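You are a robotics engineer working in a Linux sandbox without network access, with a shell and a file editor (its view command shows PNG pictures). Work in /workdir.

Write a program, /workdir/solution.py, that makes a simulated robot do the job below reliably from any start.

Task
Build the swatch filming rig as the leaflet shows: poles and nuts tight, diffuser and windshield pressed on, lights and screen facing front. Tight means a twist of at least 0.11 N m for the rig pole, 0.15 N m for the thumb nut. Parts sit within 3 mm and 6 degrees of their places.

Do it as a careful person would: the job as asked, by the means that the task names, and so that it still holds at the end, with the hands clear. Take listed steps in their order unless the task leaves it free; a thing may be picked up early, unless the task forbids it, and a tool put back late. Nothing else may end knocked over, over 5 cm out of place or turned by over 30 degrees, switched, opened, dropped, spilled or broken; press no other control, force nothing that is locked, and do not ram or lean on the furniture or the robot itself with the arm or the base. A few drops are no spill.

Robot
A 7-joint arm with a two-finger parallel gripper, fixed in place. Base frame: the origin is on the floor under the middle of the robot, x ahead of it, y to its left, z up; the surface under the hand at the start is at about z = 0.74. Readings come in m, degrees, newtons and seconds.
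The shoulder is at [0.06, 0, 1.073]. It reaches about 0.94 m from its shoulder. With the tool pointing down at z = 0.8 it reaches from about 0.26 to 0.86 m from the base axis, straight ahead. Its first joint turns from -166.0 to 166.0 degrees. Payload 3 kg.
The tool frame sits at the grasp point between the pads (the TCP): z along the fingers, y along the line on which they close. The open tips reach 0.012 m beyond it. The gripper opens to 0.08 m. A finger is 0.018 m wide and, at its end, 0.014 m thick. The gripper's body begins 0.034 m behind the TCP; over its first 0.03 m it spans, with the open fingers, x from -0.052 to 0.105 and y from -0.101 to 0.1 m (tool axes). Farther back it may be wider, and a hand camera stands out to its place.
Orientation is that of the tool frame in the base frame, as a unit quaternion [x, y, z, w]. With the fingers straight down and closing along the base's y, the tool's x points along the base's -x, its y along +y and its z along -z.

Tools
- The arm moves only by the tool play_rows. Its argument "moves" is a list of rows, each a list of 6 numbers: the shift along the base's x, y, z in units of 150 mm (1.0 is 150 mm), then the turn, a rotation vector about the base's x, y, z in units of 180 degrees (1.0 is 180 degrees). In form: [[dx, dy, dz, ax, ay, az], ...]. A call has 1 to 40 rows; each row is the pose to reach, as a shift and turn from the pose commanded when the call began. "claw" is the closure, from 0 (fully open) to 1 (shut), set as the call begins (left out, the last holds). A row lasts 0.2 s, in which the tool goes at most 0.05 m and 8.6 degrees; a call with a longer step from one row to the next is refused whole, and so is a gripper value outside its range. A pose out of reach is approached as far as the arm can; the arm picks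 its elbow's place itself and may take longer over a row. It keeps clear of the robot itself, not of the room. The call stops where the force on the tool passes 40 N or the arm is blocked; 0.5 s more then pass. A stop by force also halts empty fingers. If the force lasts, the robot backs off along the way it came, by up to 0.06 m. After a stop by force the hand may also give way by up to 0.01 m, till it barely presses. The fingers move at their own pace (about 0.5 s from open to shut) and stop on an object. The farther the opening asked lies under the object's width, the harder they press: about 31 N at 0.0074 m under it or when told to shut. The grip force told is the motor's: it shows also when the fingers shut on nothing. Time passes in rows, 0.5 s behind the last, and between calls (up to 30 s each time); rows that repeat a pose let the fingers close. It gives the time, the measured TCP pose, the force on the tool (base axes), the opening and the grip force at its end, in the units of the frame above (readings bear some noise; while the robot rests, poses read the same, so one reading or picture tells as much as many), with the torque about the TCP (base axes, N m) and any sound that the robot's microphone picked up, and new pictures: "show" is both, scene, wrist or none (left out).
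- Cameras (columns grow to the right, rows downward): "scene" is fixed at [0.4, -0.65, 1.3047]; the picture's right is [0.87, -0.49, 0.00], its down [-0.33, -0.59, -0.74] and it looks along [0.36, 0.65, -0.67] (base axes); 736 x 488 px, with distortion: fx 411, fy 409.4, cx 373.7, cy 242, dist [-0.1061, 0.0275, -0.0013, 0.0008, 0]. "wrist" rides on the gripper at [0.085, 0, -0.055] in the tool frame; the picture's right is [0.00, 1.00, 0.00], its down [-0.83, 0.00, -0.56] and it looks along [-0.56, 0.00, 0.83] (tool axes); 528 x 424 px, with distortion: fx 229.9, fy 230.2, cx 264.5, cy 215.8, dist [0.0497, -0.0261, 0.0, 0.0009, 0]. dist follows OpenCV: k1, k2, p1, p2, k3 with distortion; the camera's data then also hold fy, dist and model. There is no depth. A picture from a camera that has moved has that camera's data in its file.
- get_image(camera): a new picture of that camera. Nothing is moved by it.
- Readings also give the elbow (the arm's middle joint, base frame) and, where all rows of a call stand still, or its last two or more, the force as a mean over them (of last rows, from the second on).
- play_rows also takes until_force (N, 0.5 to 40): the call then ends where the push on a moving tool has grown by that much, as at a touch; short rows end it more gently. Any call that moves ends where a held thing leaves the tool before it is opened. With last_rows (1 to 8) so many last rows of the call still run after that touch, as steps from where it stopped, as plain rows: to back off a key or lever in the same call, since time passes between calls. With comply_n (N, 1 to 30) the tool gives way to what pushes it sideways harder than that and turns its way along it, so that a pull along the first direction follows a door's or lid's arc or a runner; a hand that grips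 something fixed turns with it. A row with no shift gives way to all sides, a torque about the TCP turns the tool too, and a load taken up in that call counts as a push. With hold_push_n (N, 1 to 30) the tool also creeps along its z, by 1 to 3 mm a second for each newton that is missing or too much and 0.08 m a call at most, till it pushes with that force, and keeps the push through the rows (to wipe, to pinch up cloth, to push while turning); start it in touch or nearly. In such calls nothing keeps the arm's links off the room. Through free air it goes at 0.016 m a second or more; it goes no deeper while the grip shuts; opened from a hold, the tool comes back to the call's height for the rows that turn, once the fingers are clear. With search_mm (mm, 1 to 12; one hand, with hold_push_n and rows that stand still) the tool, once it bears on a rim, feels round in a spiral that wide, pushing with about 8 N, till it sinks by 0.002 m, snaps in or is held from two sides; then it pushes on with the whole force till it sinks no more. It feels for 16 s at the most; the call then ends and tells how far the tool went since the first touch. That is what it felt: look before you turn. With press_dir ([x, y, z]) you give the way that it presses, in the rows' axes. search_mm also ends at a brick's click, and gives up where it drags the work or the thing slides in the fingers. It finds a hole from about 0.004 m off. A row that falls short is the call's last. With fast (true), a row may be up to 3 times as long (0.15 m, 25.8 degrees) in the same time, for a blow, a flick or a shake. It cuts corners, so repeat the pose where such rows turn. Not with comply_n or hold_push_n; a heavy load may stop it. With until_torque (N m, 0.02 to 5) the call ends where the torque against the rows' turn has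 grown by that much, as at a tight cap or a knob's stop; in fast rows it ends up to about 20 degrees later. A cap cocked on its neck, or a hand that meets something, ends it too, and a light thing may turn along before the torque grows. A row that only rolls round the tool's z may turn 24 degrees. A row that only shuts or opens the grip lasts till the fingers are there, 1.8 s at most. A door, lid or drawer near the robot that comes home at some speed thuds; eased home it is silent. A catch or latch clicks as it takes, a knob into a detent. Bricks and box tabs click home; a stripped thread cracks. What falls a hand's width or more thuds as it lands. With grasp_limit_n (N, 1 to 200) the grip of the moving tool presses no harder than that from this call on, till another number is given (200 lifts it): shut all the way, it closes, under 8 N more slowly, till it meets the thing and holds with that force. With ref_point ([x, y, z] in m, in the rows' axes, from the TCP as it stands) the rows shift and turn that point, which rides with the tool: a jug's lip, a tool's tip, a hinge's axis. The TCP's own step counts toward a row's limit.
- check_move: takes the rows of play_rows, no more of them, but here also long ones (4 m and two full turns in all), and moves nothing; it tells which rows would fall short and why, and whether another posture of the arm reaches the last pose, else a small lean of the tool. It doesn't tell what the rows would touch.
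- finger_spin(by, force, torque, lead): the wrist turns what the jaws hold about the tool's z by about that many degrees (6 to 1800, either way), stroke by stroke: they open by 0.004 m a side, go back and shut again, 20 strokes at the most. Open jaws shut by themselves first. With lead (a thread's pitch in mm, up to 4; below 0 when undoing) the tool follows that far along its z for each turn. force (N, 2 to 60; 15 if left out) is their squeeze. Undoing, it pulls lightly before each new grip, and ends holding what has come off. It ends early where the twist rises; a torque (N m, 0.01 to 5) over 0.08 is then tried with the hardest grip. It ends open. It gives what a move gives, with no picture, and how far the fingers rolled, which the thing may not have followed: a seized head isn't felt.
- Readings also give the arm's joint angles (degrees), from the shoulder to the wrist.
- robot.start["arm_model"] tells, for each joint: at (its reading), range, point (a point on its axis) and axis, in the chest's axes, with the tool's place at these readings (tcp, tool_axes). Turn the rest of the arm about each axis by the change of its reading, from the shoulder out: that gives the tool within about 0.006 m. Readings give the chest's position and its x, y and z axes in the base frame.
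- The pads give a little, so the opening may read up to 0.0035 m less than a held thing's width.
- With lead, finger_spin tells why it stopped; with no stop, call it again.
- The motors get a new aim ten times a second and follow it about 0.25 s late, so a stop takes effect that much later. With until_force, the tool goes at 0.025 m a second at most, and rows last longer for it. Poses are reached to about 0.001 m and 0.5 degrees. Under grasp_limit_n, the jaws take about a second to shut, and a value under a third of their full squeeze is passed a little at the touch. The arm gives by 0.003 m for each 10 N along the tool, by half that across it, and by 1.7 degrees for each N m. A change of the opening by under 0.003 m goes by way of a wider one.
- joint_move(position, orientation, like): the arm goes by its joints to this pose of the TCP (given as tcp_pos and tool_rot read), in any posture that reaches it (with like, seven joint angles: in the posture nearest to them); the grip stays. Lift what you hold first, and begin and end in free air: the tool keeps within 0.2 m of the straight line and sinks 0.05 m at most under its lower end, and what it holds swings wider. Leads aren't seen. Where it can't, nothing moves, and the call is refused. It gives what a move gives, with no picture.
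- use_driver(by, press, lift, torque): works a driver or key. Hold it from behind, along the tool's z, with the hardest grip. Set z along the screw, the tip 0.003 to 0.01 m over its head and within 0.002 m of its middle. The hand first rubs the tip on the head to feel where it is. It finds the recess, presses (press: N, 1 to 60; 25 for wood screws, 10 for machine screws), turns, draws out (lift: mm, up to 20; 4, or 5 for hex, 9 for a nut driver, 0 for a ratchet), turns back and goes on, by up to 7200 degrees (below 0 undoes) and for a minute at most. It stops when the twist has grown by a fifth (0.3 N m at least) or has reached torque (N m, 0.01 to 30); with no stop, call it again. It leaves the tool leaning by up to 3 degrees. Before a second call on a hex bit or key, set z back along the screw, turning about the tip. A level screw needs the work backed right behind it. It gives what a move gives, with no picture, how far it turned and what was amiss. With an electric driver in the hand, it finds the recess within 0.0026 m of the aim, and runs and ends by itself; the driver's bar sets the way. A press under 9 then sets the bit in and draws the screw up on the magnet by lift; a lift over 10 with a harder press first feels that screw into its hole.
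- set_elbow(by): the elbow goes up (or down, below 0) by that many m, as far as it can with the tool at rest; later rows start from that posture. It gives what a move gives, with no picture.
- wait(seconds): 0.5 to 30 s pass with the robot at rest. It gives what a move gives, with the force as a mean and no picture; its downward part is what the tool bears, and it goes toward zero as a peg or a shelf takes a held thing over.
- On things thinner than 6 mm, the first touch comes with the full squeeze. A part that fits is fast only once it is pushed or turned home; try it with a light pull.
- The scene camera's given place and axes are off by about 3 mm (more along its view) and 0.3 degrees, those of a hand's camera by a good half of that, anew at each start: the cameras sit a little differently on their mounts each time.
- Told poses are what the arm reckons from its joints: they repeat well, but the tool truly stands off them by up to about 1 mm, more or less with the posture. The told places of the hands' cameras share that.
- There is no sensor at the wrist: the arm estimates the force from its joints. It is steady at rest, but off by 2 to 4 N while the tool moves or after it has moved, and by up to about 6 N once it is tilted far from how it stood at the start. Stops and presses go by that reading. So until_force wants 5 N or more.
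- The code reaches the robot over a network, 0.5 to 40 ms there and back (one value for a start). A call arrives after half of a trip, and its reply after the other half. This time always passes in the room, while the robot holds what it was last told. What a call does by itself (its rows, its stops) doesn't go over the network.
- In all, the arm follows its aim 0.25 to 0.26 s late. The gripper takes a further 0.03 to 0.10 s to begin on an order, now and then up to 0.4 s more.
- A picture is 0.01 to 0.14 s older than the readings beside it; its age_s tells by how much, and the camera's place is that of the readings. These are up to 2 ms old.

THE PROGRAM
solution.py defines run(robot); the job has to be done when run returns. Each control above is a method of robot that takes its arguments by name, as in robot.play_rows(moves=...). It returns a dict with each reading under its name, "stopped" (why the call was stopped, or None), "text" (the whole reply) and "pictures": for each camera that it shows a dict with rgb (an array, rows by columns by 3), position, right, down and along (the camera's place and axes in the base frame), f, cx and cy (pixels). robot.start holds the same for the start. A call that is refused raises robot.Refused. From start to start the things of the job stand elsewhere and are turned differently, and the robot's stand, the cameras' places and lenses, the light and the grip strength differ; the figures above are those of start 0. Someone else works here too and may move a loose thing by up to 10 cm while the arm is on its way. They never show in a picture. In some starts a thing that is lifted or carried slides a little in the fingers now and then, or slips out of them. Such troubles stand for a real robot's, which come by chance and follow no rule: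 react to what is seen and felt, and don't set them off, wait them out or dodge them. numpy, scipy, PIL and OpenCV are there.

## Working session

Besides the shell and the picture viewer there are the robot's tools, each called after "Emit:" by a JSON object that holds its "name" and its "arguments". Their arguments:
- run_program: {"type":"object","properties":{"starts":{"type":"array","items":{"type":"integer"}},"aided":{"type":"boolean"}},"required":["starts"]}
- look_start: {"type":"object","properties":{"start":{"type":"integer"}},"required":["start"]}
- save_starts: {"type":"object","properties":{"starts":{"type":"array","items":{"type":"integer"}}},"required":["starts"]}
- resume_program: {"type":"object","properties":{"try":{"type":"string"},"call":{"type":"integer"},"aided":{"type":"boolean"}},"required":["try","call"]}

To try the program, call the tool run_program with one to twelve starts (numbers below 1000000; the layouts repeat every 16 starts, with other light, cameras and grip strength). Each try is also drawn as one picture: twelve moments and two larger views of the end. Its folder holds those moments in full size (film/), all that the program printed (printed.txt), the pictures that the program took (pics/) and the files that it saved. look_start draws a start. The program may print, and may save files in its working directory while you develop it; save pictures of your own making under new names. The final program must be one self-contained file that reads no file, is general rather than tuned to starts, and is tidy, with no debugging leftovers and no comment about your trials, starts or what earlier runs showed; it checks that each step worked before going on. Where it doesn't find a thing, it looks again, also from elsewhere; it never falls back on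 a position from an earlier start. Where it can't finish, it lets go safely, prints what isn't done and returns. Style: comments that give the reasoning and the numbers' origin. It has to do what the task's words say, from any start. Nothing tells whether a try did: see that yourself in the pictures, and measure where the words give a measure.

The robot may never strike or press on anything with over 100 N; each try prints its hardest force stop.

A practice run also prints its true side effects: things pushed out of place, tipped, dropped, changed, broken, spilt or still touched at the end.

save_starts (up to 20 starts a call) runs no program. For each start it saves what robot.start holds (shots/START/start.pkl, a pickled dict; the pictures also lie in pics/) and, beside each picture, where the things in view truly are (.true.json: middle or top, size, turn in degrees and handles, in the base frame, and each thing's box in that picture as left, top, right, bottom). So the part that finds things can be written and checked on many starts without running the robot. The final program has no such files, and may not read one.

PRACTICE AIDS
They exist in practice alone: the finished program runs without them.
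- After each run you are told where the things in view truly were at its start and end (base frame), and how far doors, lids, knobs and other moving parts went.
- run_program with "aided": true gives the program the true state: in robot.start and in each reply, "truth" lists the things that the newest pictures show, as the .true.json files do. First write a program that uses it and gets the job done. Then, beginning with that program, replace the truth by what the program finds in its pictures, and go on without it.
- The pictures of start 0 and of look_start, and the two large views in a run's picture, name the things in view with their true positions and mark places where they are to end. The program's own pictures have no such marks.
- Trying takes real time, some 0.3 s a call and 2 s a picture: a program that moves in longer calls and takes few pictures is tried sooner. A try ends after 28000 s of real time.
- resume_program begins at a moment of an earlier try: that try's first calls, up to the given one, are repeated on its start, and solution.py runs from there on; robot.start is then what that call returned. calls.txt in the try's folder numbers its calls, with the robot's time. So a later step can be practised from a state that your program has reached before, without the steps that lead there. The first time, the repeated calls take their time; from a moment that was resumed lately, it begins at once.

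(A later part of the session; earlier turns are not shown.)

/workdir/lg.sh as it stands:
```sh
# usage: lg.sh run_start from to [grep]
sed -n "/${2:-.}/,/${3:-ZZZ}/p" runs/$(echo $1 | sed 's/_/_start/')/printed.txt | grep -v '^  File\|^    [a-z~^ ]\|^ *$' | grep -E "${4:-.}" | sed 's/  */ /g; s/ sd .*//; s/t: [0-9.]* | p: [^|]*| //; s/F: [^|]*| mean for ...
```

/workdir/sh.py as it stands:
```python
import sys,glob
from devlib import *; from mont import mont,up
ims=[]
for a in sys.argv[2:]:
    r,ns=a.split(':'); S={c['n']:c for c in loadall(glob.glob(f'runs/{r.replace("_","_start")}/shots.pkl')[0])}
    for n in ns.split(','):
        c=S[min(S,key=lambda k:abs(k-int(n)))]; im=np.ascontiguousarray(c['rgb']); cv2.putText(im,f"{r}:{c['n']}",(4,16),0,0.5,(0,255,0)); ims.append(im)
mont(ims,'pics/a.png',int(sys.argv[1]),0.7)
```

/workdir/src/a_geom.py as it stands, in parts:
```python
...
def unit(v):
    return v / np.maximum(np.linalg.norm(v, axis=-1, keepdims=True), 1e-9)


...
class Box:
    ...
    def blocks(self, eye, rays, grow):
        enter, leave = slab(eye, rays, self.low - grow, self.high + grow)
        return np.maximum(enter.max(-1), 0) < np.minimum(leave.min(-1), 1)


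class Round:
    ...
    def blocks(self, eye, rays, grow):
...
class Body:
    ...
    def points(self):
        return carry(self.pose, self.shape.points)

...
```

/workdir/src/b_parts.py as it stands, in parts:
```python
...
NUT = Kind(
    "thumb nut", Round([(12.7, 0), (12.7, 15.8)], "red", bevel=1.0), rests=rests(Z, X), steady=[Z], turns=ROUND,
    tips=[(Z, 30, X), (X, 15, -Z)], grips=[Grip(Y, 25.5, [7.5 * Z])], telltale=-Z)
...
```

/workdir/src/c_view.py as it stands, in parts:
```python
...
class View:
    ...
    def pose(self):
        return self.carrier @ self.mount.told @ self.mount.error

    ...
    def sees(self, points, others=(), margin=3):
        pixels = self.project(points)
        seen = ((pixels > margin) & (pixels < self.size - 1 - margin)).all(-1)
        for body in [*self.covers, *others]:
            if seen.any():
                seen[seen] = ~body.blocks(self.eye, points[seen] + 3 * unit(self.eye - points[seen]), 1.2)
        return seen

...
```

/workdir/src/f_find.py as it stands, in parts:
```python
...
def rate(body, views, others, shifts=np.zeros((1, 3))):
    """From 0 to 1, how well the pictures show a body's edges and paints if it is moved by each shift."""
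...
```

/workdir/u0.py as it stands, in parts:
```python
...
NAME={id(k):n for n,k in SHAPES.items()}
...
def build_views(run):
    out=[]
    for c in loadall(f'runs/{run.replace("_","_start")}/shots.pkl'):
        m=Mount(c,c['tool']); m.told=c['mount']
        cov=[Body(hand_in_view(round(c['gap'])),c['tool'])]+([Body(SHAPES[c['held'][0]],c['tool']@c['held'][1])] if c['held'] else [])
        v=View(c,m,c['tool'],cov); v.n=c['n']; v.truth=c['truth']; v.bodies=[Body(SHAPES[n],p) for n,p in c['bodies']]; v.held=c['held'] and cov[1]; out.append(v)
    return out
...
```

Emit:
{"name": "run_program", "arguments": {"starts": [81,82,83,85,86,87,88,90,92,94,95,89], "aided": true}}

```text
start 81: the program ran to its end; ended at 2063 s after 937 calls; force stops 0; side effects: none; picture: runs/037_start81/film.png
truly, at the start (base frame, m): rig foot middle [0.599, -0.084, 0.756], turned -89.0 degrees; cross bar middle [0.731, -0.121, 0.748], turned -86.0 degrees; ring light middle [0.665, 0.115, 0.749], turned -90.0 degrees; microphone middle [0.533, -0.49, 0.774], turned -82.0 degrees; fill light middle [0.634, -0.303, 0.781], turned -90.0 degrees; colour filter middle [0.73, -0.291, 0.769], turned -88.0 degrees; shutter remote middle [0.784, -0.25, 0.765], turned 83.0 degrees; battery pack middle [0.722, -0.557, 0.757], turned -176.0 degrees; phone middle [0.749, -0.398, 0.819], turned -89.0 degrees; rig pole middle [0.434, 0.168, 0.789], turned -68.0 degrees; rig pole middle [0.524, 0.274, 0.789], turned -66.0 degrees; thumb nut middle [0.439, -0.257, 0.747], turned -107.0 degrees; thumb nut middle [0.534, -0.243, 0.747], turned -77.0 degrees; diffuser ring middle [0.728, 0.281, 0.745], turned 23.0 degrees; foam windshield middle [0.671, -0.377,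 0.757], turned -133.0 degrees; parts block middle [0.635, -0.275, 0.749], turned -90.0 degrees
truly, at the end (base frame, m): rig foot middle [0.598, -0.083, 0.756], turned -89.0 degrees; cross bar middle [0.628, -0.083, 0.847], turned -88.0 degrees; ring light middle [0.627, -0.083, 0.948], turned -89.0 degrees; microphone middle [0.626, -0.023, 0.877], turned -172.0 degrees; fill light middle [0.629, -0.143, 0.878], turned -88.0 degrees; colour filter middle [0.62, -0.142, 0.901], turned -88.0 degrees; shutter remote middle [0.569, -0.164, 0.773], turned -89.0 degrees; battery pack middle [0.618, -0.084, 0.769], turned 91.0 degrees; phone middle [0.557, -0.085, 0.819], turned -89.0 degrees; rig pole middle [0.626, 0.012, 0.814], turned -2.0 degrees; rig pole middle [0.63, -0.178, 0.814], turned 163.0 degrees; thumb nut middle [0.626, 0.012, 0.863], turned -88.0 degrees; thumb nut middle [0.63, -0.178, 0.863], turned 90.0 degrees; diffuser ring middle [0.615, -0.084, 0.99], turned 91.0 degrees; foam windshield middle [0.626, -0.023, 0.905], turned 108.0 degrees

start 82: the program ran to its end; ended at 1864 s after 718 calls; force stops 0; side effects: none; picture: runs/037_start82/film.png
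truly, at the start (base frame, m): rig foot middle [0.503, 0.347, 0.756], turned 49.0 degrees; cross bar middle [0.65, 0.531, 0.748], turned 113.0 degrees; ring light middle [0.456, 0.649, 0.749], turned -48.0 degrees; microphone middle [0.367, 0.424, 0.774], turned 117.0 degrees; fill light middle [0.695, 0.301, 0.781], turned -46.0 degrees; colour filter middle [0.8, 0.399, 0.769], turned -16.0 degrees; shutter remote middle [0.672, 0.09, 0.765], turned -7.0 degrees; battery pack middle [0.816, 0.096, 0.757], turned -94.0 degrees; phone middle [0.898, 0.339, 0.819], turned -77.0 degrees; rig pole middle [0.332, 0.473, 0.789], turned -6.0 degrees; rig pole middle [0.242, 0.617, 0.789], turned -24.0 degrees; thumb nut middle [0.577, 0.25, 0.747], turned -70.0 degrees; thumb nut middle [0.524, 0.215, 0.747], turned -33.0 degrees; diffuser ring middle [0.381, 0.805, 0.745], turned -110.0 degrees; foam windshield middle [0.643, 0.211, 0.757], turned -18.0 degrees
truly, at the end (base frame, m): rig foot middle [0.503, 0.347, 0.756], turned 49.0 degrees; cross bar middle [0.48, 0.366, 0.847], turned 49.0 degrees; ring light middle [0.456, 0.649, 0.749], turned -48.0 degrees; microphone middle [0.367, 0.424, 0.774], turned 117.0 degrees; fill light middle [0.695, 0.301, 0.781], turned -46.0 degrees; colour filter middle [0.8, 0.399, 0.769], turned -16.0 degrees; shutter remote middle [0.672, 0.09, 0.765], turned -7.0 degrees; battery pack middle [0.489, 0.361, 0.769], turned 49.0 degrees; phone middle [0.898, 0.339, 0.819], turned -77.0 degrees; rig pole middle [0.543, 0.438, 0.814], turned -120.0 degrees; rig pole middle [0.418, 0.295, 0.814], turned -20.0 degrees; thumb nut middle [0.543, 0.438, 0.863], turned 145.0 degrees; thumb nut middle [0.418, 0.295, 0.863], turned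 48.0 degrees; diffuser ring middle [0.381, 0.805, 0.745], turned -110.0 degrees; foam windshield middle [0.643, 0.211, 0.757], turned -18.0 degrees; parts block middle [0.677, 0.322, 0.749], turned -46.0 degrees

start 83: the simulator could not run this start; take another

start 85: the program ran to its end; ended at 1827 s after 811 calls; force stops 0; side effects: none; picture: runs/037_start85/film.png
truly, at the start (base frame, m): rig foot middle [0.459, 0.37, 0.756], turned 80.0 degrees; cross bar middle [0.575, 0.489, 0.748], turned -44.0 degrees; ring light middle [0.415, 0.621, 0.749], turned -45.0 degrees; microphone middle [0.639, 0.493, 0.774], turned 98.0 degrees; fill light middle [0.694, 0.287, 0.781], turned -41.0 degrees; colour filter middle [0.707, 0.382, 0.769], turned -33.0 degrees; shutter remote middle [0.861, 0.223, 0.765], turned -151.0 degrees; battery pack middle [0.56, 0.081, 0.757], turned 30.0 degrees; phone middle [0.793, 0.311, 0.819], turned -38.0 degrees; rig pole middle [0.196, 0.534, 0.789], turned -81.0 degrees; rig pole middle [0.199, 0.691, 0.789], turned -66.0 degrees; thumb nut middle [0.58, 0.247, 0.747], turned -32.0 degrees; thumb nut middle [0.545, 0.207, 0.747], turned 148.0 degrees; diffuser ring middle [0.303, 0.757, 0.745], turned -136.0 degrees; foam windshield middle [0.62, 0.164, 0.757], turned -38.0 degrees; parts block middle [0.674, 0.306, 0.749], turned -41.0 degrees
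truly, at the end (base frame, m): rig foot middle [0.458, 0.37, 0.756], turned 80.0 degrees; cross bar middle [0.429, 0.375, 0.847], turned 80.0 degrees; ring light middle [0.43, 0.375, 0.948], turned 80.0 degrees; microphone middle [0.419, 0.315, 0.877], turned -100.0 degrees; fill light middle [0.44, 0.434, 0.878], turned 83.0 degrees; colour filter middle [0.449, 0.434, 0.901], turned 83.0 degrees; battery pack middle [0.438, 0.373, 0.769], turned 80.0 degrees; phone middle [0.498, 0.363, 0.819], turned 80.0 degrees; rig pole middle [0.445, 0.469, 0.814], turned -43.0 degrees; rig pole middle [0.412, 0.282, 0.814], turned 31.0 degrees; thumb nut middle [0.445, 0.469, 0.863], turned -145.0 degrees; thumb nut middle [0.412, 0.282, 0.863], turned 3.0 degrees; diffuser ring middle [0.442, 0.373, 0.99], turned -100.0 degrees; foam windshield middle [0.419, 0.315, 0.905], turned 98.0 degrees

start 86: the simulator could not run this start; take another

start 87: the program ran to its end; ended at 1801 s after 761 calls; force stops 0; side effects: none; picture: runs/037_start87/film.png
truly, at the start (base frame, m): rig foot middle [0.445, 0.379, 0.756], turned 82.0 degrees; cross bar middle [0.617, 0.5, 0.748], turned -59.0 degrees; ring light middle [0.416, 0.643, 0.749], turned -45.0 degrees; microphone middle [0.607, 0.293, 0.75], turned -46.0 degrees; fill light middle [0.693, 0.303, 0.781], turned -40.0 degrees; colour filter middle [0.721, 0.379, 0.769], turned -52.0 degrees; shutter remote middle [0.894, 0.23, 0.765], turned 178.0 degrees; battery pack middle [0.555, 0.177, 0.757], turned -55.0 degrees; phone middle [0.826, 0.331, 0.819], turned -49.0 degrees; rig pole middle [0.178, 0.498, 0.789], turned -11.0 degrees; rig pole middle [0.292, 0.524,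 0.789], turned -22.0 degrees; thumb nut middle [0.61, 0.263, 0.747], turned -34.0 degrees; thumb nut middle [0.664, 0.226, 0.747], turned -74.0 degrees; diffuser ring middle [0.328, 0.787, 0.745], turned -7.0 degrees; foam windshield middle [0.722, 0.196, 0.757], turned -46.0 degrees; parts block middle [0.672, 0.321, 0.749], turned -40.0 degrees
truly, at the end (base frame, m): rig foot middle [0.477, 0.408, 0.756], turned 91.0 degrees; cross bar middle [0.447, 0.407, 0.847], turned 91.0 degrees; ring light middle [0.448, 0.407, 0.948], turned 91.0 degrees; microphone middle [0.449, 0.347, 0.877], turned 91.0 degrees; fill light middle [0.446, 0.467, 0.878], turned 91.0 degrees; shutter remote middle [0.506, 0.489, 0.773], turned -89.0 degrees; battery pack middle [0.457, 0.407, 0.769], turned -89.0 degrees; phone middle [0.516, 0.409, 0.819], turned 91.0 degrees; rig pole middle [0.448, 0.313, 0.814], turned 10.0 degrees; rig pole middle [0.445, 0.503, 0.814], turned 117.0 degrees; thumb nut middle [0.445, 0.503, 0.863], turned 29.0 degrees; thumb nut middle [0.448, 0.313, 0.863], turned 57.0 degrees; diffuser ring middle [0.46, 0.407, 0.99], turned -89.0 degrees; foam windshield middle [0.449, 0.347, 0.905], turned 78.0 degrees

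start 88: the program ran to its end; ended at 862 s after 298 calls; force stops 0; side effects: none; picture: runs/037_start88/film.png
truly, at the start (base frame, m): rig foot middle [0.612, -0.039, 0.756], turned -84.0 degrees; cross bar middle [0.727, -0.042, 0.748], turned 94.0 degrees; ring light middle [0.665, 0.165, 0.749], turned -90.0 degrees; microphone middle [0.49, -0.088, 0.774], turned -40.0 degrees; fill light middle [0.626, -0.277, 0.781], turned -92.0 degrees; colour filter middle [0.722, -0.23, 0.769], turned -84.0 degrees; shutter remote middle [0.832, -0.357, 0.765], turned 111.0 degrees; battery pack middle [0.518, -0.446, 0.757], turned 157.0 degrees; phone middle [0.725, -0.38, 0.819], turned -79.0 degrees; rig pole middle [0.532, 0.187, 0.789], turned -99.0 degrees; rig pole middle [0.463, 0.225, 0.789], turned -59.0 degrees; thumb nut middle [0.456, -0.157, 0.747], turned 119.0 degrees; thumb nut middle [0.551, -0.228, 0.747], turned -116.0 degrees; diffuser ring middle [0.651, 0.325, 0.745], turned -87.0 degrees; foam windshield middle [0.506, -0.336, 0.757], turned 69.0 degrees
truly, at the end (base frame, m): rig foot middle [0.612, -0.039, 0.756], turned -84.0 degrees; cross bar middle [0.767, -0.118, 0.748], turned 95.0 degrees; ring light middle [0.665, 0.165, 0.749], turned -90.0 degrees; microphone middle [0.49, -0.088, 0.774], turned -40.0 degrees; fill light middle [0.626, -0.277, 0.781], turned -92.0 degrees; colour filter middle [0.722, -0.23, 0.769], turned -84.0 degrees; shutter remote middle [0.832, -0.357, 0.765], turned 111.0 degrees; battery pack middle [0.632, -0.037, 0.769], turned -83.0 degrees; phone middle [0.725, -0.38, 0.819], turned -79.0 degrees; rig pole middle [0.631, 0.059, 0.814], turned -106.0 degrees; rig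 pole middle [0.652, -0.13, 0.814], turned -17.0 degrees; thumb nut middle [0.456, -0.157, 0.747], turned 119.0 degrees; thumb nut middle [0.551, -0.228, 0.747], turned -116.0 degrees; diffuser ring middle [0.651, 0.325, 0.745], turned -87.0 degrees; foam windshield middle [0.506, -0.336, 0.757], turned 69.0 degrees; filter holder middle [0.722, -0.23, 0.749], turned -84.0 degrees

start 90: the simulator could not run this start; take another

start 92: the simulator could not run this start; take another

start 94: the simulator could not run this start; take another

start 95: the simulator could not run this start; take another

start 89: the simulator could not run this start; take another
```

```bash
cd /workdir; ls -d runs/037_*; ls runs/037_start83 2>/dev/null | head; for s in 81 82 85 87 88; do echo "== $s"; sh lg.sh 037_$s "" "" "Trying|TRUE MOVE.*tcp XX|Trouble|Error|DONE|mount" 150; done; df -h /workdir | tail -1; du -sh runs
```

```text
runs/037_start81
runs/037_start82
runs/037_start83
runs/037_start85
runs/037_start86
runs/037_start87
runs/037_start88
runs/037_start89
runs/037_start90
runs/037_start92
runs/037_start94
runs/037_start95
pics
printed.txt
shots.pkl
solution.py
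== 81
mount [ 0.94 1.78 -0.24] [-0.18 0.06 -0.02] 2635 49 02:08:18
Trying again: the hand can't get at the battery pack or its place.
Trying again: the diffuser ring doesn't show as it was thought to stand.
Trying again: the shutter remote doesn't show as it was thought to stand.
Trying again: the shutter remote didn't go in.
Trying again: the shutter remote doesn't show as it was thought to stand.
DONE 937 02:35:54
== 82
mount [ 1.19 -1.94 3.99] [-0.23 -0.11 -0.02] 2514 49 02:08:07
Trying again: the right nut isn't in its place.
Trying again: the thumb nut is nowhere to be seen.
Trying again: the thumb nut is nowhere to be seen.
Trying again: the thumb nut is nowhere to be seen.
Trying again: the thumb nut is nowhere to be seen.
Trying again: the thumb nut is nowhere to be seen.
<run_path>.Trouble: the thumb nut is nowhere to be seen
== 85
mount [ 2.15 2.03 -2.9 ] [-0.13 0.28 0.15] 3802 49 02:08:24
Trying again: the cross bar didn't go in.
Trying again: the cross bar didn't go in.
Trying again: the cross bar slipped out of the grip.
Trying again: the ring light isn't in its place.
DONE 811 02:33:12
== 87
mount [-1.18 0.53 -1.61] [-0.09 0.08 0.07] 3715 49 02:08:19
Trying again: the arm fell short (row 7: the force on the tool changed by as much as was asked; the commanded pose now lies on the row's line, as far 
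Trying again: the arm fell short (None).
Trying again: the foam windshield slipped out of the grip.
Trying again: the shutter remote slipped out of the grip.
DONE 761 02:32:09
== 88
mount [-0.44 0.71 -0.8 ] [ 0.06 0.19 -0.11] 2995 49 02:07:10
Trying again: the cross bar doesn't show as it was thought to stand.
Trying again: the hand can't get at the cross bar or its place.
Trying again: the hand can't get at the cross bar or its place.
Trying again: the hand can't get at the cross bar or its place.
Trying again: the hand can't get at the cross bar or its place.
Trying again: the hand can't get at the cross bar or its place.
<run_path>.Trouble: the hand can't get at the cross bar or its place
/dev/vda        252G  8.1G   74G  10% /
6.7G	runs
```

```bash
cd /workdir; for s in 83 86 89 90 92 94 95; do echo "== $s $(ls -la --time-style=+%T runs/037_start$s | tail -n +4 | awk '{printf "%s:%s:%s ",$7,$5,$6}')"; tail -n 2 runs/037_start$s/printed.txt | cut -c1-200; done; free -m; nproc; cat /sys/fs/cgroup/memory.max /sys/fs/cgroup/memory.events 2>/dev/null; ps aux --sort=-rss | head -5 | cut -c1-200; df -h /tmp | tail -1; du -sh /tmp
```

```text
== 83 .link:4096:01:58:49 pics:4096:01:58:40 printed.txt:665:02:05:13 shots.pkl:5628016:01:55:37 solution.py:127234:01:54:36 
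  FIND phone 20 0.51 (array([ 754., -406.,  819.]), -92, array([ 0., -0.,  1.]), 2)
  FIND fill light 20 0.62 (array([ 611., -273.,  781.]), -106, array([-0., -0.,  1.]), 2)
== 86 .link:4096:01:59:05 pics:4096:01:58:57 printed.txt:923:02:05:15 shots.pkl:6987050:01:55:31 solution.py:127234:01:54:34 
  FIND thumb nut 20 0.77 (array([ 549., -321.,  748.]), 0, array([-0.,  0.,  1.]), 1)
  FIND thumb nut 20 0.65 (array([ 473., -214.,  748.]), 0, array([-0., -0.,  1.]), 1)
== 89 .link:4096:01:59:14 pics:4096:01:58:58 printed.txt:737:01:56:19 shots.pkl:5741398:01:55:34 solution.py:127234:01:54:34 
  FIND fill light 20 0.64 (array([751., 236., 781.]), -38, array([-0., -0.,  1.]), 2)
  FIND colour filter 20 0.52 (array([784., 335., 769.]), 159, array([0., 0., 1.]), 2)
== 90 .link:4096:01:59:16 pics:4096:01:59:07 printed.txt:487:02:05:15 shots.pkl:6869121:01:55:57 solution.py:127234:01:55:01 
  FIND ring light 20 0.72 (array([453., 611., 750.]), -45, array([0., 0., 1.]), 1)
  FIND cross bar 20 0.68 (array([621., 495., 748.]), 143, array([-0.,  0.,  1.]), 1)
== 92 .link:4096:01:58:50 pics:4096:01:58:45 printed.txt:484:01:56:20 shots.pkl:5668083:01:55:59 solution.py:127234:01:55:01 
  FIND ring light 20 0.79 (array([424., 588., 750.]), -45, array([0., 0., 1.]), 1)
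  FIND cross bar 20 0.73 (array([454., 265., 748.]), 141, array([0., 0., 1.]), 1)
== 94 .link:4096:01:58:46 pics:4096:01:58:40 printed.txt:670:01:56:20 shots.pkl:5965555:01:55:35 solution.py:127234:01:54:34 
  FIND phone 20 0.57 (array([ 702., -506.,  819.]), -90, array([0., 0., 1.]), 2)
  FIND fill light 20 0.66 (array([ 649., -407.,  781.]), -77, array([-0.,  0.,  1.]), 2)
== 95 .link:4096:01:59:33 pics:4096:01:59:29 printed.txt:902:02:05:44 shots.pkl:7115327:01:56:01 solution.py:127234:01:55:05 
  FIND thumb nut 20 0.76 (array([574., 300., 748.]), 0, array([0., 0., 1.]), 1)
  FIND thumb nut 20 0.67 (array([502., 228., 748.]), 0, array([-0.,  0.,  1.]), 1)
               total        used        free      shared  buff/cache   available
Mem:            3984         389        3402          13         428        3595
Swap:              0           0           0
2
USER       PID %CPU %MEM    VSZ   RSS TTY      STAT START   TIME COMMAND
root         1  0.4  0.3  67684 14436 ?        S<Ll Dec23   3:38 /process_api --firecracker-init --addr 0.0.0.0:2024 --max-ws-buffer-size 32768 --block-local-connections --log-vsock-port 5002 --contro
agent    25691  0.0  0.1   7112  4228 ?        R    02:37   0:00 ps aux --sort=-rss
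agent      446  0.0  0.0   6032  3556 ?        Ss   Dec23   0:01 bash /dev/fd/3
/dev/vda        252G  8.1G   74G  10% /
3.1M	/tmpdu: cannot read directory '/tmp/bash_tool_3b51d4c7-5b12-4f2d-b31e-8e8df76b9143': Permission denied
```

```bash
cd /workdir; sh lg.sh 037_82 "STEP left nut" "FIND thumb nut 8" "spin|down|Trying|pick|left|TRUE|!|on rig|fit FOOT" 170 | tail -18; echo; sh lg.sh 037_85 "STEP cross" "STEP left nut" "down|Trying|pick|left t|TRUE|!|slide|set " 150 | head -50
```

```text
 fit FOOT 6 3 [-0.16 0.22 -0.14 0. -0. -0.05]
 left true-goal [0.65 0.14 0.02] 48.0 0 ('foot', ([ 0.16, 0.79, -0.36]), 49.0, 0)
 on rig 231 left nut [0.74] 3
 pick thumb nut 231 cost 0.5 tilt 0 gap 38 [ 0. 0. 16.] [ 26. 36. 0. 120. 0. 24. 26.] None False
 fit FOOT 6 5 [-0.36 -0.33 -0.13 0. -0. 0.01]
 down 255 [0.05 0.14 5.78] [ 0.16 0.2 -0.22] F: [-0.7, 0.1, 0.1] | gap: 0.0247 | row 5: FORCE
 down true-goal [0.58 0.4 6.17] 158.0 0 ('foot', ([ 0.63, 0.73, -0.37]), 49.0, 0)
 spin 257 [ 0.25 0.07 -1.4 ] [ 0.09 0.24 179.95] mF: [-0.07, 0.63, -0.64] | gap: 0.0388 | fingers rolled: 720.0 | strokes: 5
 spin 259 [-0.15 0.22 -2.8 ] [ 1.2 -0.05 179.74] mF: [0.21, -0.47, -0.29] | gap: 0.0386 | fingers rolled: 720.0 | strokes: 6
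 spin 261 [-0.42 0.63 -4.49] [ 2.18 -1.78 179.47] mF: [0.07, 0.32, -1.75] | gap: 0.0388 | fingers rolled: 720.0 | strokes: 6
 spin 263 [ 0.85 0.54 -6. ] [ 0.35 -0.22 151.58] mF: [-0.13, -0.73, 0.47] | gap: 0.0391 | fingers rolled: 17.0 | strokes: 2 | stopped: the twist at the wrist rose to the 
 TRUE MOVE 266 thumb nut [418. 295. 863.] [543. 438. 863.] 0 tcp [544. 438. 896.]
 fit FOOT 7 3 [-0.23 -0.25 0. 0. -0. -0.05]
 left true-goal [-0.58 -0.4 0.17] 145.0 0 ('foot', ([-0.95, -0.39, -0.5 ]), 49.0, 0)
 on rig 270 right nut [0.] 1
 on rig 275 right nut [0.] 1
 on rig 277 right nut [0.] 2
Trying again: the right nut isn't in its place.

 pick cross bar 150 cost 1.7 tilt 7 gap 38 [ 0. 0. 21.] [ 45. 53. -1. 84. -10. 43. -83.] None False
 slide cross bar 0.63 0.61 0.63 way 2.3 [ 0.5 -0. 1.2] [-0. 0.6 0.1]
 down 174 [-0.3 0.13 2.8 ] [-0.19 0.27 0.02] F: [0.4, 2.3, 3.0] | gap: 0.0256 | row 23: FORCE r
 down true-goal [-0.1 0.13 -0.02] -100.0 0 ('foot', ([ 0.18, -0.23, -0.48]), 80.0, 0)
 down 176 [-0.2 0.13 2.8 ] [-0.19 0.27 0.02] F: [0.2, 1.3, 3.7] | gap: 0.0256 | row 5: FORCE
 down true-goal [-0.1 0.13 -0.02] -100.0 0 ('foot', ([ 0.18, -0.23, -0.48]), 80.0, 0)
 down 178 [-0.19 0.19 2.7 ] [-0.02 0.25 -0.05] F: [-1.3, 0.7, 3.9] | gap: 0.0256 | row 8: FORCE
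 down true-goal [-0.1 0.13 -0.02] -100.0 0 ('foot', ([ 0.18, -0.23, -0.48]), 80.0, 0)
 down 182 [-0.41 -0.62 3.1 ] [-0.06 -0.24 -0.02] F: [-0.5, 1.8, 2.4] | gap: 0.0256 | row 23: FORCE r
 down true-goal [-1.09 -0.05 -0.02] -100.0 0 ('foot', ([ 0.18, -0.23, -0.48]), 80.0, 0)
 down 184 [-0.41 -0.52 3.1 ] [-0.06 -0.24 -0.02] F: [-1.6, 1.3, 2.5] | gap: 0.0256 | row 5: FORCE
 down true-goal [-1.09 -0.05 -0.02] -100.0 0 ('foot', ([ 0.18, -0.23, -0.48]), 80.0, 0)
 down 186 [-0.31 -0.52 3. ] [-0.06 -0.24 -0.02] F: [-0.2, 1.5, 2.9] | gap: 0.0256 | row 8: FORCE
 down true-goal [-1.09 -0.05 -0.02] -100.0 0 ('foot', ([ 0.18, -0.23, -0.48]), 80.0, 0)
 down 190 [0.81 0.19 2.9 ] [-0.02 0.25 -0.05] F: [-0.2, 1.1, 1.5] | gap: 0.0256 | row 23: FORCE r
 down true-goal [ 0.07 -0.86 -0.02] -100.0 0 ('foot', ([ 0.18, -0.23, -0.48]), 80.0, 0)
 down 192 [0.81 0.29 2.9 ] [-0.02 0.25 -0.05] F: [-0.4, 0.7, 1.6] | gap: 0.0256 | row 5: FORCE
 down true-goal [ 0.07 -0.86 -0.02] -100.0 0 ('foot', ([ 0.18, -0.23, -0.48]), 80.0, 0)
 down 194 [1.01 0.49 2.9 ] [-0.02 0.25 -0.05] F: [-0.4, 0.9, 2.8] | gap: 0.0256 | row 8: FORCE
 down true-goal [ 0.07 -0.86 -0.02] -100.0 0 ('foot', ([ 0.18, -0.23, -0.48]), 80.0, 0)
Trying again: the cross bar didn't go in.
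 slide cross bar 0.63 0.54 0.65 way 2.9 [-0.4 -0. 2.3] [ 0. 0.3 -0. ]
 slide cross bar 0.61 0.67 0.68 way 0.3 [ 0. -0. -0.1] [ 0. -0.1 0. ]
 set 209 [-0.41 -0.29 0.15] [0.2 0.17 0.03] F: [-0.2, 0.7, 1.5] | gap: 0.0256
 set true-goal [0.98 0.17 7. ] 90.0 0 ('foot', ([ 0.18, -0.23, -0.48]), 80.0, 0)
 TRUE MOVE 212 cross bar [575. 489. 748.] [140. 561. 748.] 0 tcp [140. 557. 788.]
 pick cross bar 223 cost 0.1 tilt 0 gap 38 [ 0. 0. 14.] [ 82. 36. 0. 121. 0. 23. -188.] None False
 slide cross bar 0.58 0.69 0.71 way 0.6 [ 0.1 -0. -0.2] [ 0. -0.2 0. ]
 down 247 [0.12 0.18 2.85] [-0.08 0. 0.04] F: [-0.5, 1.7, 2.7] | gap: 0.0256 | row 23: FORCE r
 down true-goal [ 0.12 -0.16 0.01] -100.0 0 ('foot', ([ 0.2 , 0.47, -0.44]), 80.0, 0)
 down 249 [0.22 0.38 2.85] [-0.08 0. 0.04] F: [-0.5, 0.9, 3.7] | gap: 0.0256 | row 6: FORCE
 down true-goal [ 0.12 -0.16 0.01] -100.0 0 ('foot', ([ 0.2 , 0.47, -0.44]), 80.0, 0)
 down 251 [-0.01 -0.14 2.85] [-0.16 0.09 0.04] F: [-1.0, 0.9, 2.4] | gap: 0.0259 | row 8: FORCE
 down true-goal [ 0.12 -0.16 0.01] -100.0 0 ('foot', ([ 0.2 , 0.47, -0.44]), 80.0, 0)
 down 255 [-0.18 -0.32 2.85] [-0.08 0. 0.04] F: [-0.5, 0.6, 4.0] | gap: 0.0256 | row 23: FORCE r
 down true-goal [-0.87 -0.34 0.01] -100.0 0 ('foot', ([ 0.2 , 0.47, -0.44]), 80.0, 0)
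 down 257 [-0.08 -0.12 2.85] [-0.08 0. 0.04] F: [-1.1, 1.7, 1.3] | gap: 0.0256 | row 5: FORCE
 down true-goal [-0.87 -0.34 0.01] -100.0 0 ('foot', ([ 0.2 , 0.47, -0.44]), 80.0, 0)
 down 259 [-0.1 -0.3 2.85] [0.01 0.07 0.04] F: [-0.4, 2.7, 2.3] | gap: 0.0256 | row 8: FORCE
 down true-goal [-0.87 -0.34 0.01] -100.0 0 ('foot', ([ 0.2 , 0.47, -0.44]), 80.0, 0)
 down 263 [0.52 0.58 2.85] [-0.08 0. 0.04] F: [-1.0, 0.5, 2.6] | gap: 0.0256 | row 23: FORCE r
 down true-goal [ 0.12 -0.16 0.01] -100.0 0 ('foot', ([ 0.2 , 0.47, -0.44]), 80.0, 0)
 down 265 [0.52 0.78 2.85] [-0.08 0. 0.04] F: [-1.0, 1.0, 1.5] | gap: 0.0256 | row 6: FORCE
 down true-goal [ 0.12 -0.16 0.01] -100.0 0 ('foot', ([ 0.2 , 0.47, -0.44]), 80.0, 0)
 down 267 [0.72 0.98 2.85] [-0.08 0. 0.04] F: [-0.2, 0.1, 3.8] | gap: 0.0259 | row 8: FORCE
 down true-goal [ 0.29 -1.15 0.01] -100.0 0 ('foot', ([ 0.2 , 0.47, -0.44]), 80.0, 0)
Trying again: the cross bar didn't go in.
 ! 272 joint_move F: [0.4, 3.1, 2.0] | gap: 0.0 | heard: thud
Trying again: the cross bar slipped out of the grip.
 pick cross bar 293 cost 0.1 tilt 0 gap 38 [-0. 0. 14.] [ 82. 36. -0. 122. -0. 23. -9.] None False
```

```bash
cd /workdir; python3 sh.py 3 037_82:266,268,270,275,277; cat > r5.py <<'EOF'
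from u0 import *
V=[v for v in build_views('037_82') if 265<v.n<278]; B=V[-1].bodies; nut=[b for b in B if b.shape is NUT][1]; print(nut.middle,nut.pose[2])
for v in V:
    o=[b for b in B if b is not nut]; print(v.n,v.eye-nut.middle,v.sees(nut.points[:30],o).mean(),v.sees(nut.points[:30]).mean(),rate(nut,[v],o),[NAME[id(b.shape)] for b in o if b.blocks(v.eye,nut.points[:30]+3*unit(v.eye-nut.points[:30]),1.2).mean()>.3])
EOF
python3 r5.py;  sh lg.sh 037_85 "STEP cross" "STEP left nut" "held true" 150 | sed -n '1,5p;15,20p'
```

```text
[462.8  254.81 862.97] [ -0.    -0.     1.   855.07]
266 [  1.72 154.56  83.27] 0.0 0.0 [0.] []
268 [  2.02 154.37 132.74] 0.0 0.0 [0.] []
270 [ 65.8  267.76 123.27] 0.9666666666666667 1.0 [0.] []
275 [ 85.65  -1.02 123.87] 1.0 1.0 [0.] []
277 [ 81.38 -30.03 122.66] 0.9666666666666667 1.0 [0.] []
 look 165 held true-est [ 0.09 -0.39 0.13] tilt 0 est 0 gap 25.6
 look 169 held true-est [ 0.86 -0.05 0.33] tilt 0 est 0 gap 25.6
 look 171 held true-est [ 0.44 -0.5 3.61] tilt 0 est 0 gap 25.6
 look 175 held true-est [-0.17 -0.17 2.82] tilt 0 est 0 gap 25.6
 look 177 held true-est [-0.15 -0.07 2.83] tilt 0 est 0 gap 25.6
 look 206 held true-est [0.61 0.49 0.83] tilt 0 est 0 gap 25.6
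 look 208 held true-est [0.46 0.17 1.41] tilt 0 est 0 gap 25.6
 look 237 held true-est [ 1.21 -0.19 -0.16] tilt 0 est 0 gap 25.9
 look 242 held true-est [ 0.44 -0.25 0.14] tilt 0 est 0 gap 25.9
 look 244 held true-est [ 0.3 -0.12 -0.16] tilt 0 est 0 gap 25.9
 look 248 held true-est [ 0.08 -0.08 2.84] tilt 0 est 0 gap 25.6
```

View /workdir/pics/a.png

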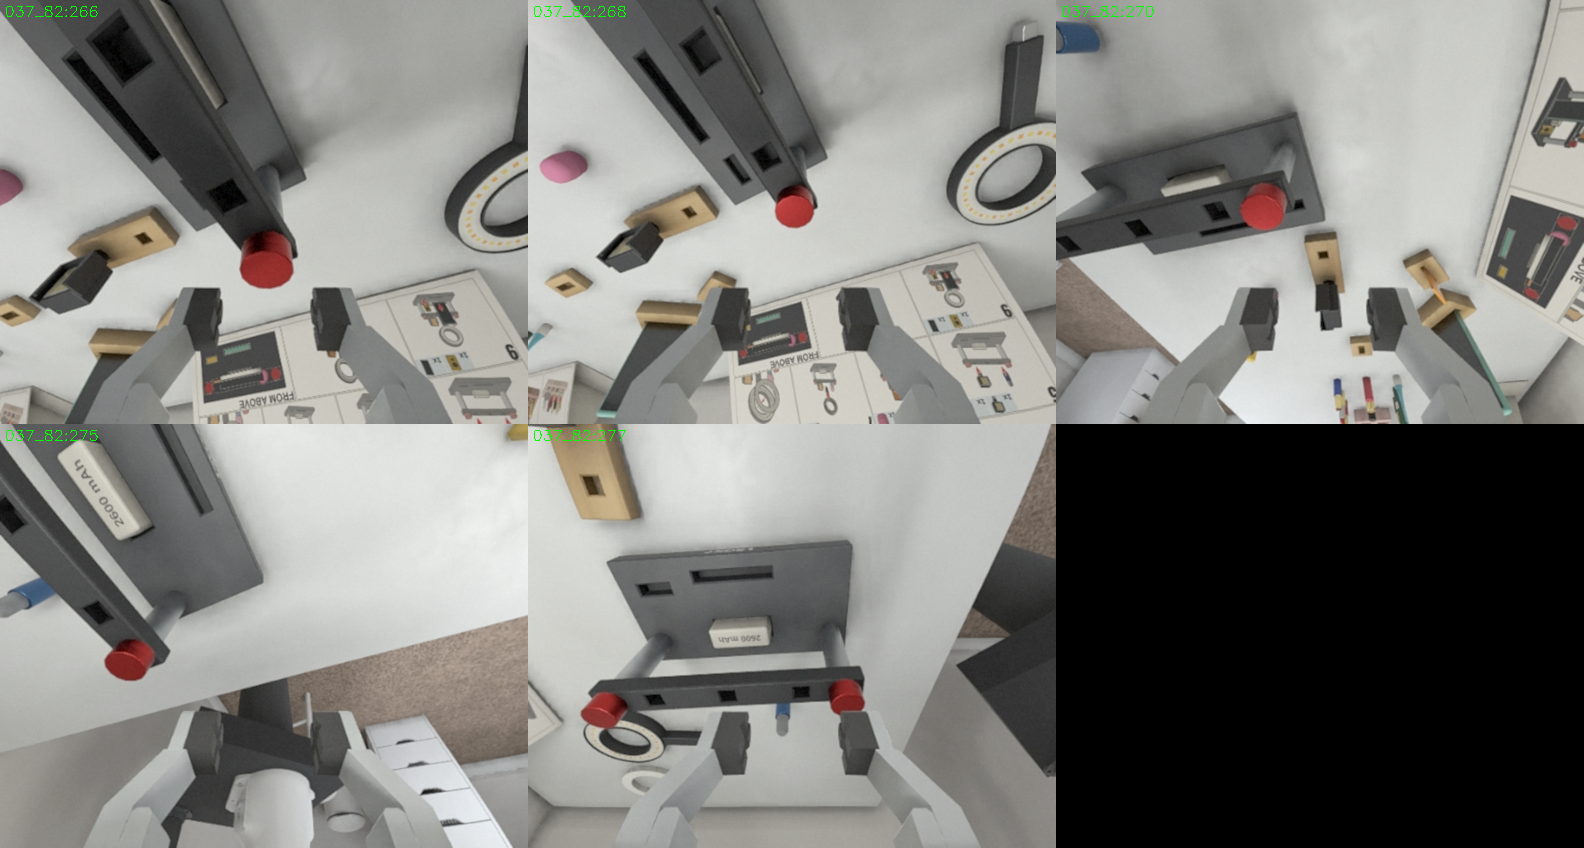

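```bash
cd /workdir; sh lg.sh 037_85 "STEP ring" "STEP diffuser" "down|Trying|pick|left t|TRUE|!|slide|set |on rig.*ring|held true" 130 | head -36; echo; sh lg.sh 037_87 "" "" "Trying|pick|TRUE|!" 170 | sed -n '1,60p' | grep -B4 -A3 -E "fell short|rig foot" | head -30
```

```text
 pick ring light 540 cost 4.7 tilt 7 gap 36 [-50. 0. 15.] [56. 58. -0. 79. -2. 36. 9.] None False
 look 557 held true-est [ 83.6 0.23 -10.75] tilt 0 est 0 gap 24.5
 ! 560 joint_move REFUSED it found no way there; nothing moved
 look 564 held true-est [83.36 -0.2 -9.09] tilt 90 est 90 gap 24.5
 look 566 held true-est [84.16 -0.19 -9.19] tilt 90 est 90 gap 24.5
 slide ring light 0.66 0.68 0.68 way 6.5 [ 2. -0.2 -0. ] [ 0.2 -0. 2.7]
 down 569 [ 0.42 0.12 -6.37] [ 0.06 0.05 -0.2 ] F: [0.0, 1.8, 2.7] | gap: 0.0245
 look 570 held true-est [84.21 0.12 -9.65] tilt 90 est 90 gap 24.5
 down true-goal [ 0.25 1.05 78.37] -101.0 90 ('foot', ([ 0.23, -0.21, -0.58]), 80.0, 0)
 down 571 [ 0.43 0.12 -6.18] [ 0.05 -0.03 -0.21] mF: [-0.02, 1.7, 2.57] | gap: 0.0245
 look 572 held true-est [84. 0.13 -9.68] tilt 90 est 90 gap 24.5
 down true-goal [ 0.25 1.05 78.37] -101.0 90 ('foot', ([ 0.23, -0.21, -0.58]), 80.0, 0)
 TRUE MOVE 575 ring light [415. 621. 749.] [ 450. 374. 1007.] 83 tcp [451. 320. 987.]
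 TRUE MOVE 577 ring light [ 450. 374. 1007.] [ 450. 374. 1057.] 83 tcp [ 450. 320. 1037.]
 ! 579 joint_move F: [1.7, 0.4, 2.7] | gap: 0.0356 | heard: thud
 TRUE MOVE 581 ring light [ 450. 374. 1057.] [273. 441. 749.] 180 tcp [ 438. 373. 1078.]
 left true-goal [ 39.34 165.86 -198.63] 114.0 180 ('foot', ([ 0.4 , 0.16, -0.66]), 80.0, 0)
 on rig 581 ring light [0.07 0.13 0.07 0.08 0.12] 3
 on rig 583 ring light [0.09 0.08 0.12 0.09 0.09] 1
 on rig 585 ring light [0.08 0.08 0.15 0.09 0.11] 2
Trying again: the ring light isn't in its place.
 pick ring light 606 cost 5.0 tilt 0 gap 36 [50. 0. 3.] [ 65. 34. 0. 124. 0. 22. -139.] None False
 look 622 held true-est [ 0.92 -0.55 0.18] tilt 180 est 180 gap 24.8
 look 627 held true-est [ 0.23 -0.25 1.29] tilt 90 est 90 gap 24.5
 look 629 held true-est [-0.2 -0.04 0.45] tilt 90 est 90 gap 24.5
 slide ring light 0.76 0.86 0.86 way 0.3 [-0.1 -0. 0.1] [-0.1 -0.1 0.1]
 down 632 [-0.25 -0.45 0.06] [-0.25 -0.04 -0.13] F: [2.3, -1.5, 3.8] | gap: 0.0245 | row 16: FORCE r
 look 633 held true-est [ 0.42 -0.46 0.88] tilt 90 est 90 gap 24.5
 down true-goal [-0.23 -0.77 0.49] 80.0 90 ('foot', ([-1.66, -1.21, -0.46]), 80.0, 0)
 down 634 [-0.32 0.07 -0.09] [-0.34 -0.19 -0.21] F: [2.5, -0.5, 3.1] | gap: 0.0245 | row 5: FORCE
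 look 635 held true-est [ 0.53 -0.02 0.92] tilt 90 est 90 gap 24.5
 down true-goal [-0.23 -0.77 0.49] 80.0 90 ('foot', ([-1.66, -1.21, -0.46]), 80.0, 0)
 TRUE MOVE 638 ring light [273. 441. 749.] [430. 375. 948.] 90 tcp [408. 430. 989.]
 left true-goal [-1.21 -0.95 0.49] 80.0 90 ('foot', ([-0.07, -1.39, -0.35]), 80.0, 0)
 on rig 644 ring light [0.69 0.14 0.14 0.1 0.1 ] 3

 TRUE MOVE 180 cross bar [617. 500. 748.] [415. 383. 847.] 0 tcp [416. 392. 885.]
 pick thumb nut 184 cost 2.6 tilt 0 gap 38 [-0. 0. 14.] [ 20. 44. 0. 103. 0. 32. -85.] None False
 TRUE MOVE 217 thumb nut [664. 226. 747.] [400. 289. 863.] 0 tcp [400. 288. 894.]
 pick thumb nut 221 cost 5.5 tilt 30 gap 38 [ 0. -2. 19.] [ 20. 39. 3. 113. 61. 29. 57.] None [620. 20. 740.]
Trying again: the arm fell short (row 7: the force on the tool changed by as much as was asked; the commanded pose now lies on the row's line, as far along as the tool go
 pick thumb nut 245 cost 6.5 tilt 37 gap 38 [-1. 1. 20.] [ 34. 41. -3. 111. -65. 39. -47.] None [620. 20. 740.]
 TRUE MOVE 270 thumb nut [400. 289. 863.] [620. 21. 747.] 0 tcp [611. 35. 779.]
 pick thumb nut 272 cost 0.4 tilt 0 gap 38 [ 0. 0. 16.] [ 2. 35. -0. 122. -0. 23. -163.] None False
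--
 ! 390 joint_move REFUSED it found no way there; nothing moved
 ! 391 joint_move REFUSED it found no way there; nothing moved
 ! 392 joint_move REFUSED it found no way there; nothing moved
 ! 393 joint_move REFUSED it found no way there; nothing moved
Trying again: the arm fell short (None).
 TRUE MOVE 400 rig foot [445. 379. 756.] [477. 408. 756.] 0 tcp [ 389. 301. 1060.]
 TRUE MOVE 400 cross bar [415. 383. 847.] [447. 407. 847.] 0 tcp [ 389. 301. 1060.]
 TRUE MOVE 400 microphone [406. 323. 877.] [449. 347. 877.] 0 tcp [ 389. 301. 1060.]
 TRUE MOVE 400 fill light [424. 443. 878.] [446. 467. 878.] 0 tcp [ 389. 301. 1060.]
```

```bash
cd /workdir; sh lg.sh 037_85 "" "STEP diffuser" "FIND ring|ring_=|RECOVER" 130 | head -16; echo; sh lg.sh 037_87 "STEP colour" "STEP ring" "" 200 | head -24; sed -n '376,396p' runs/037_start87/calls.txt | tr '\n' ';'; echo; sh lg.sh 037_87 "pick thumb nut 221" "RECOVER" "" 200
```

```text
 FIND ring light 20 0.58 (([473., 683., 750.]), 138, array([0., 0., 1.]), 1)
RECOVER 196
RECOVER 269
RECOVER 272
 confirm 424 *foot=52 ring_=67
 confirm 544 *ring_=48
 confirm 550 *ring_=67
 confirm 552 *ring_=64
 confirm 554 *ring_=61
RECOVER 587
 FIND ring light 4 0.80 (([272., 441., 749.]), 114, array([ 0., -0., -1.]), 1)
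 FIND ring light 6 0.76 (([272., 441., 750.]), 114, array([-0., 0., -1.]), 1)
 confirm 611 *ring_=72
 confirm 615 *ring_=81
 confirm 617 *ring_=77

STEP colour filter 406 1160.4 02:23:33
 pick colour filter 406 cost 0.9 tilt 0 gap 15 [ 0. 0. 51.] [ 30. 59. 0. 67. 0. 54. -98.] None False
 confirm 410 *filte=55
 fit FILTER 1 1 [-0.85 0.23 -0.09 0. 0. -0.19]
 confirm 415 *filte=45
 fit FILTER 1 2 [ 0.89 0.57 0.14 -0. 0. -0.2 ]
 confirm 417 *filte=40
 fit FILTER 1 3 [ 0.42 0.27 0.22 -0. 0. -0.08]
 confirm 419 *filte=40
 fit FILTER 1 4 [ 0.04 -0.04 0.18 -0. 0. 0.01]
 look 422 held true-est [-0.92 -1.08 0.47] tilt 0 est 0 gap 2.7
 look 425 held true-est [-0.5 0.36 0.67] tilt 0 est 0 gap 2.7
 look 427 held true-est [-0.48 0.86 0.97] tilt 0 est 0 gap 2.7
 slide colour filter 0.41 0.48 0.54 way 4.8 [3.3 0. 1.3] [-0. -6.5 0. ]
 confirm 427
 fit FOOT 9 2 [ 0.25 -0.35 -0.04 -0. 0. 0.29]
 fit FILL_LIGHT 1 2 [-0.04 0.23 -0.01 -0. 0. 0.28]
 down 430 [-0.18 0.16 0.51] [-0.3 0.08 -0.07] F: [-0.9, 0.4, 2.4] | gap: 0.0027 | row 36: FORCE r
 look 431 held true-est [-0.97 -0.06 0.47] tilt 0 est 0 gap 2.7
 down true-goal [1.26 0.09 0.04] -89.0 0 ('foot', ([ 0.35, -0.6 , -0.46]), 91.0, 0)
 down 432 [0.32 0.26 0.51] [-0.3 0.08 -0.07] F: [-0.2, 0.3, 2.9] | gap: 0.0027 | row 6: FORCE
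 look 433 held true-est [-0.88 0.44 0.47] tilt 1 est 0 gap 2.7
 down true-goal [1.26 0.09 0.04] -89.0 1 ('foot', ([ 0.35, -0.6 , -0.46]), 91.0, 0)
 TRUE MOVE 436 colour filter [721. 379. 769.] [456. 468. 901.] 0 tcp [457. 466. 952.]
376 1116.3 s play_rows;377 1117.8 s play_rows;378 1118.0 s get_image;379 1119.0 s play_rows;380 1119.9 s play_rows;381 1123.3 s play_rows;382 1123.5 s get_image;383 1125.1 s play_rows;384 1125.2 s get_image;385 1126.4 s play_rows;386 1127.5 s play_rows;387 1127.7 s get_image;388 1128.9 s play_rows;389 1129.1 s get_image;390 1135.8 s play_rows;391 1141.5 s joint_move;392 1144.4 s joint_move;393 1147.2 s joint_move;394 1148.7 s joint_move;395 1150.1 s joint_move;396 1150.3 s get_image;
 pick thumb nut 221 cost 5.5 tilt 30 gap 38 [ 0. -2. 19.] [ 20. 39. 3. 113. 61. 29. 57.] None [620. 20. 740.]
 confirm 225 fill_=51 *nut=44 micro=42
 fit NUT 1 1 [ 0.05 0.34 -0.21 -0. -0. -0. ]
 confirm 229 fill_=52 filte=59 *nut=69 winds=66 micro=44
 fit NUT 1 2 [1.1 0.05 0.23 0. 0. 0. ]
 confirm 231 *nut=60 micro=42
 fit NUT 1 3 [ 0.04 -0.53 0.25 -0. 0. -0. ]
Trying again: the arm fell short (row 7: the force on the tool changed by as much as was asked; the commanded pose now lies on the row's line, as far along as the tool got).
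RECOVER 236
```

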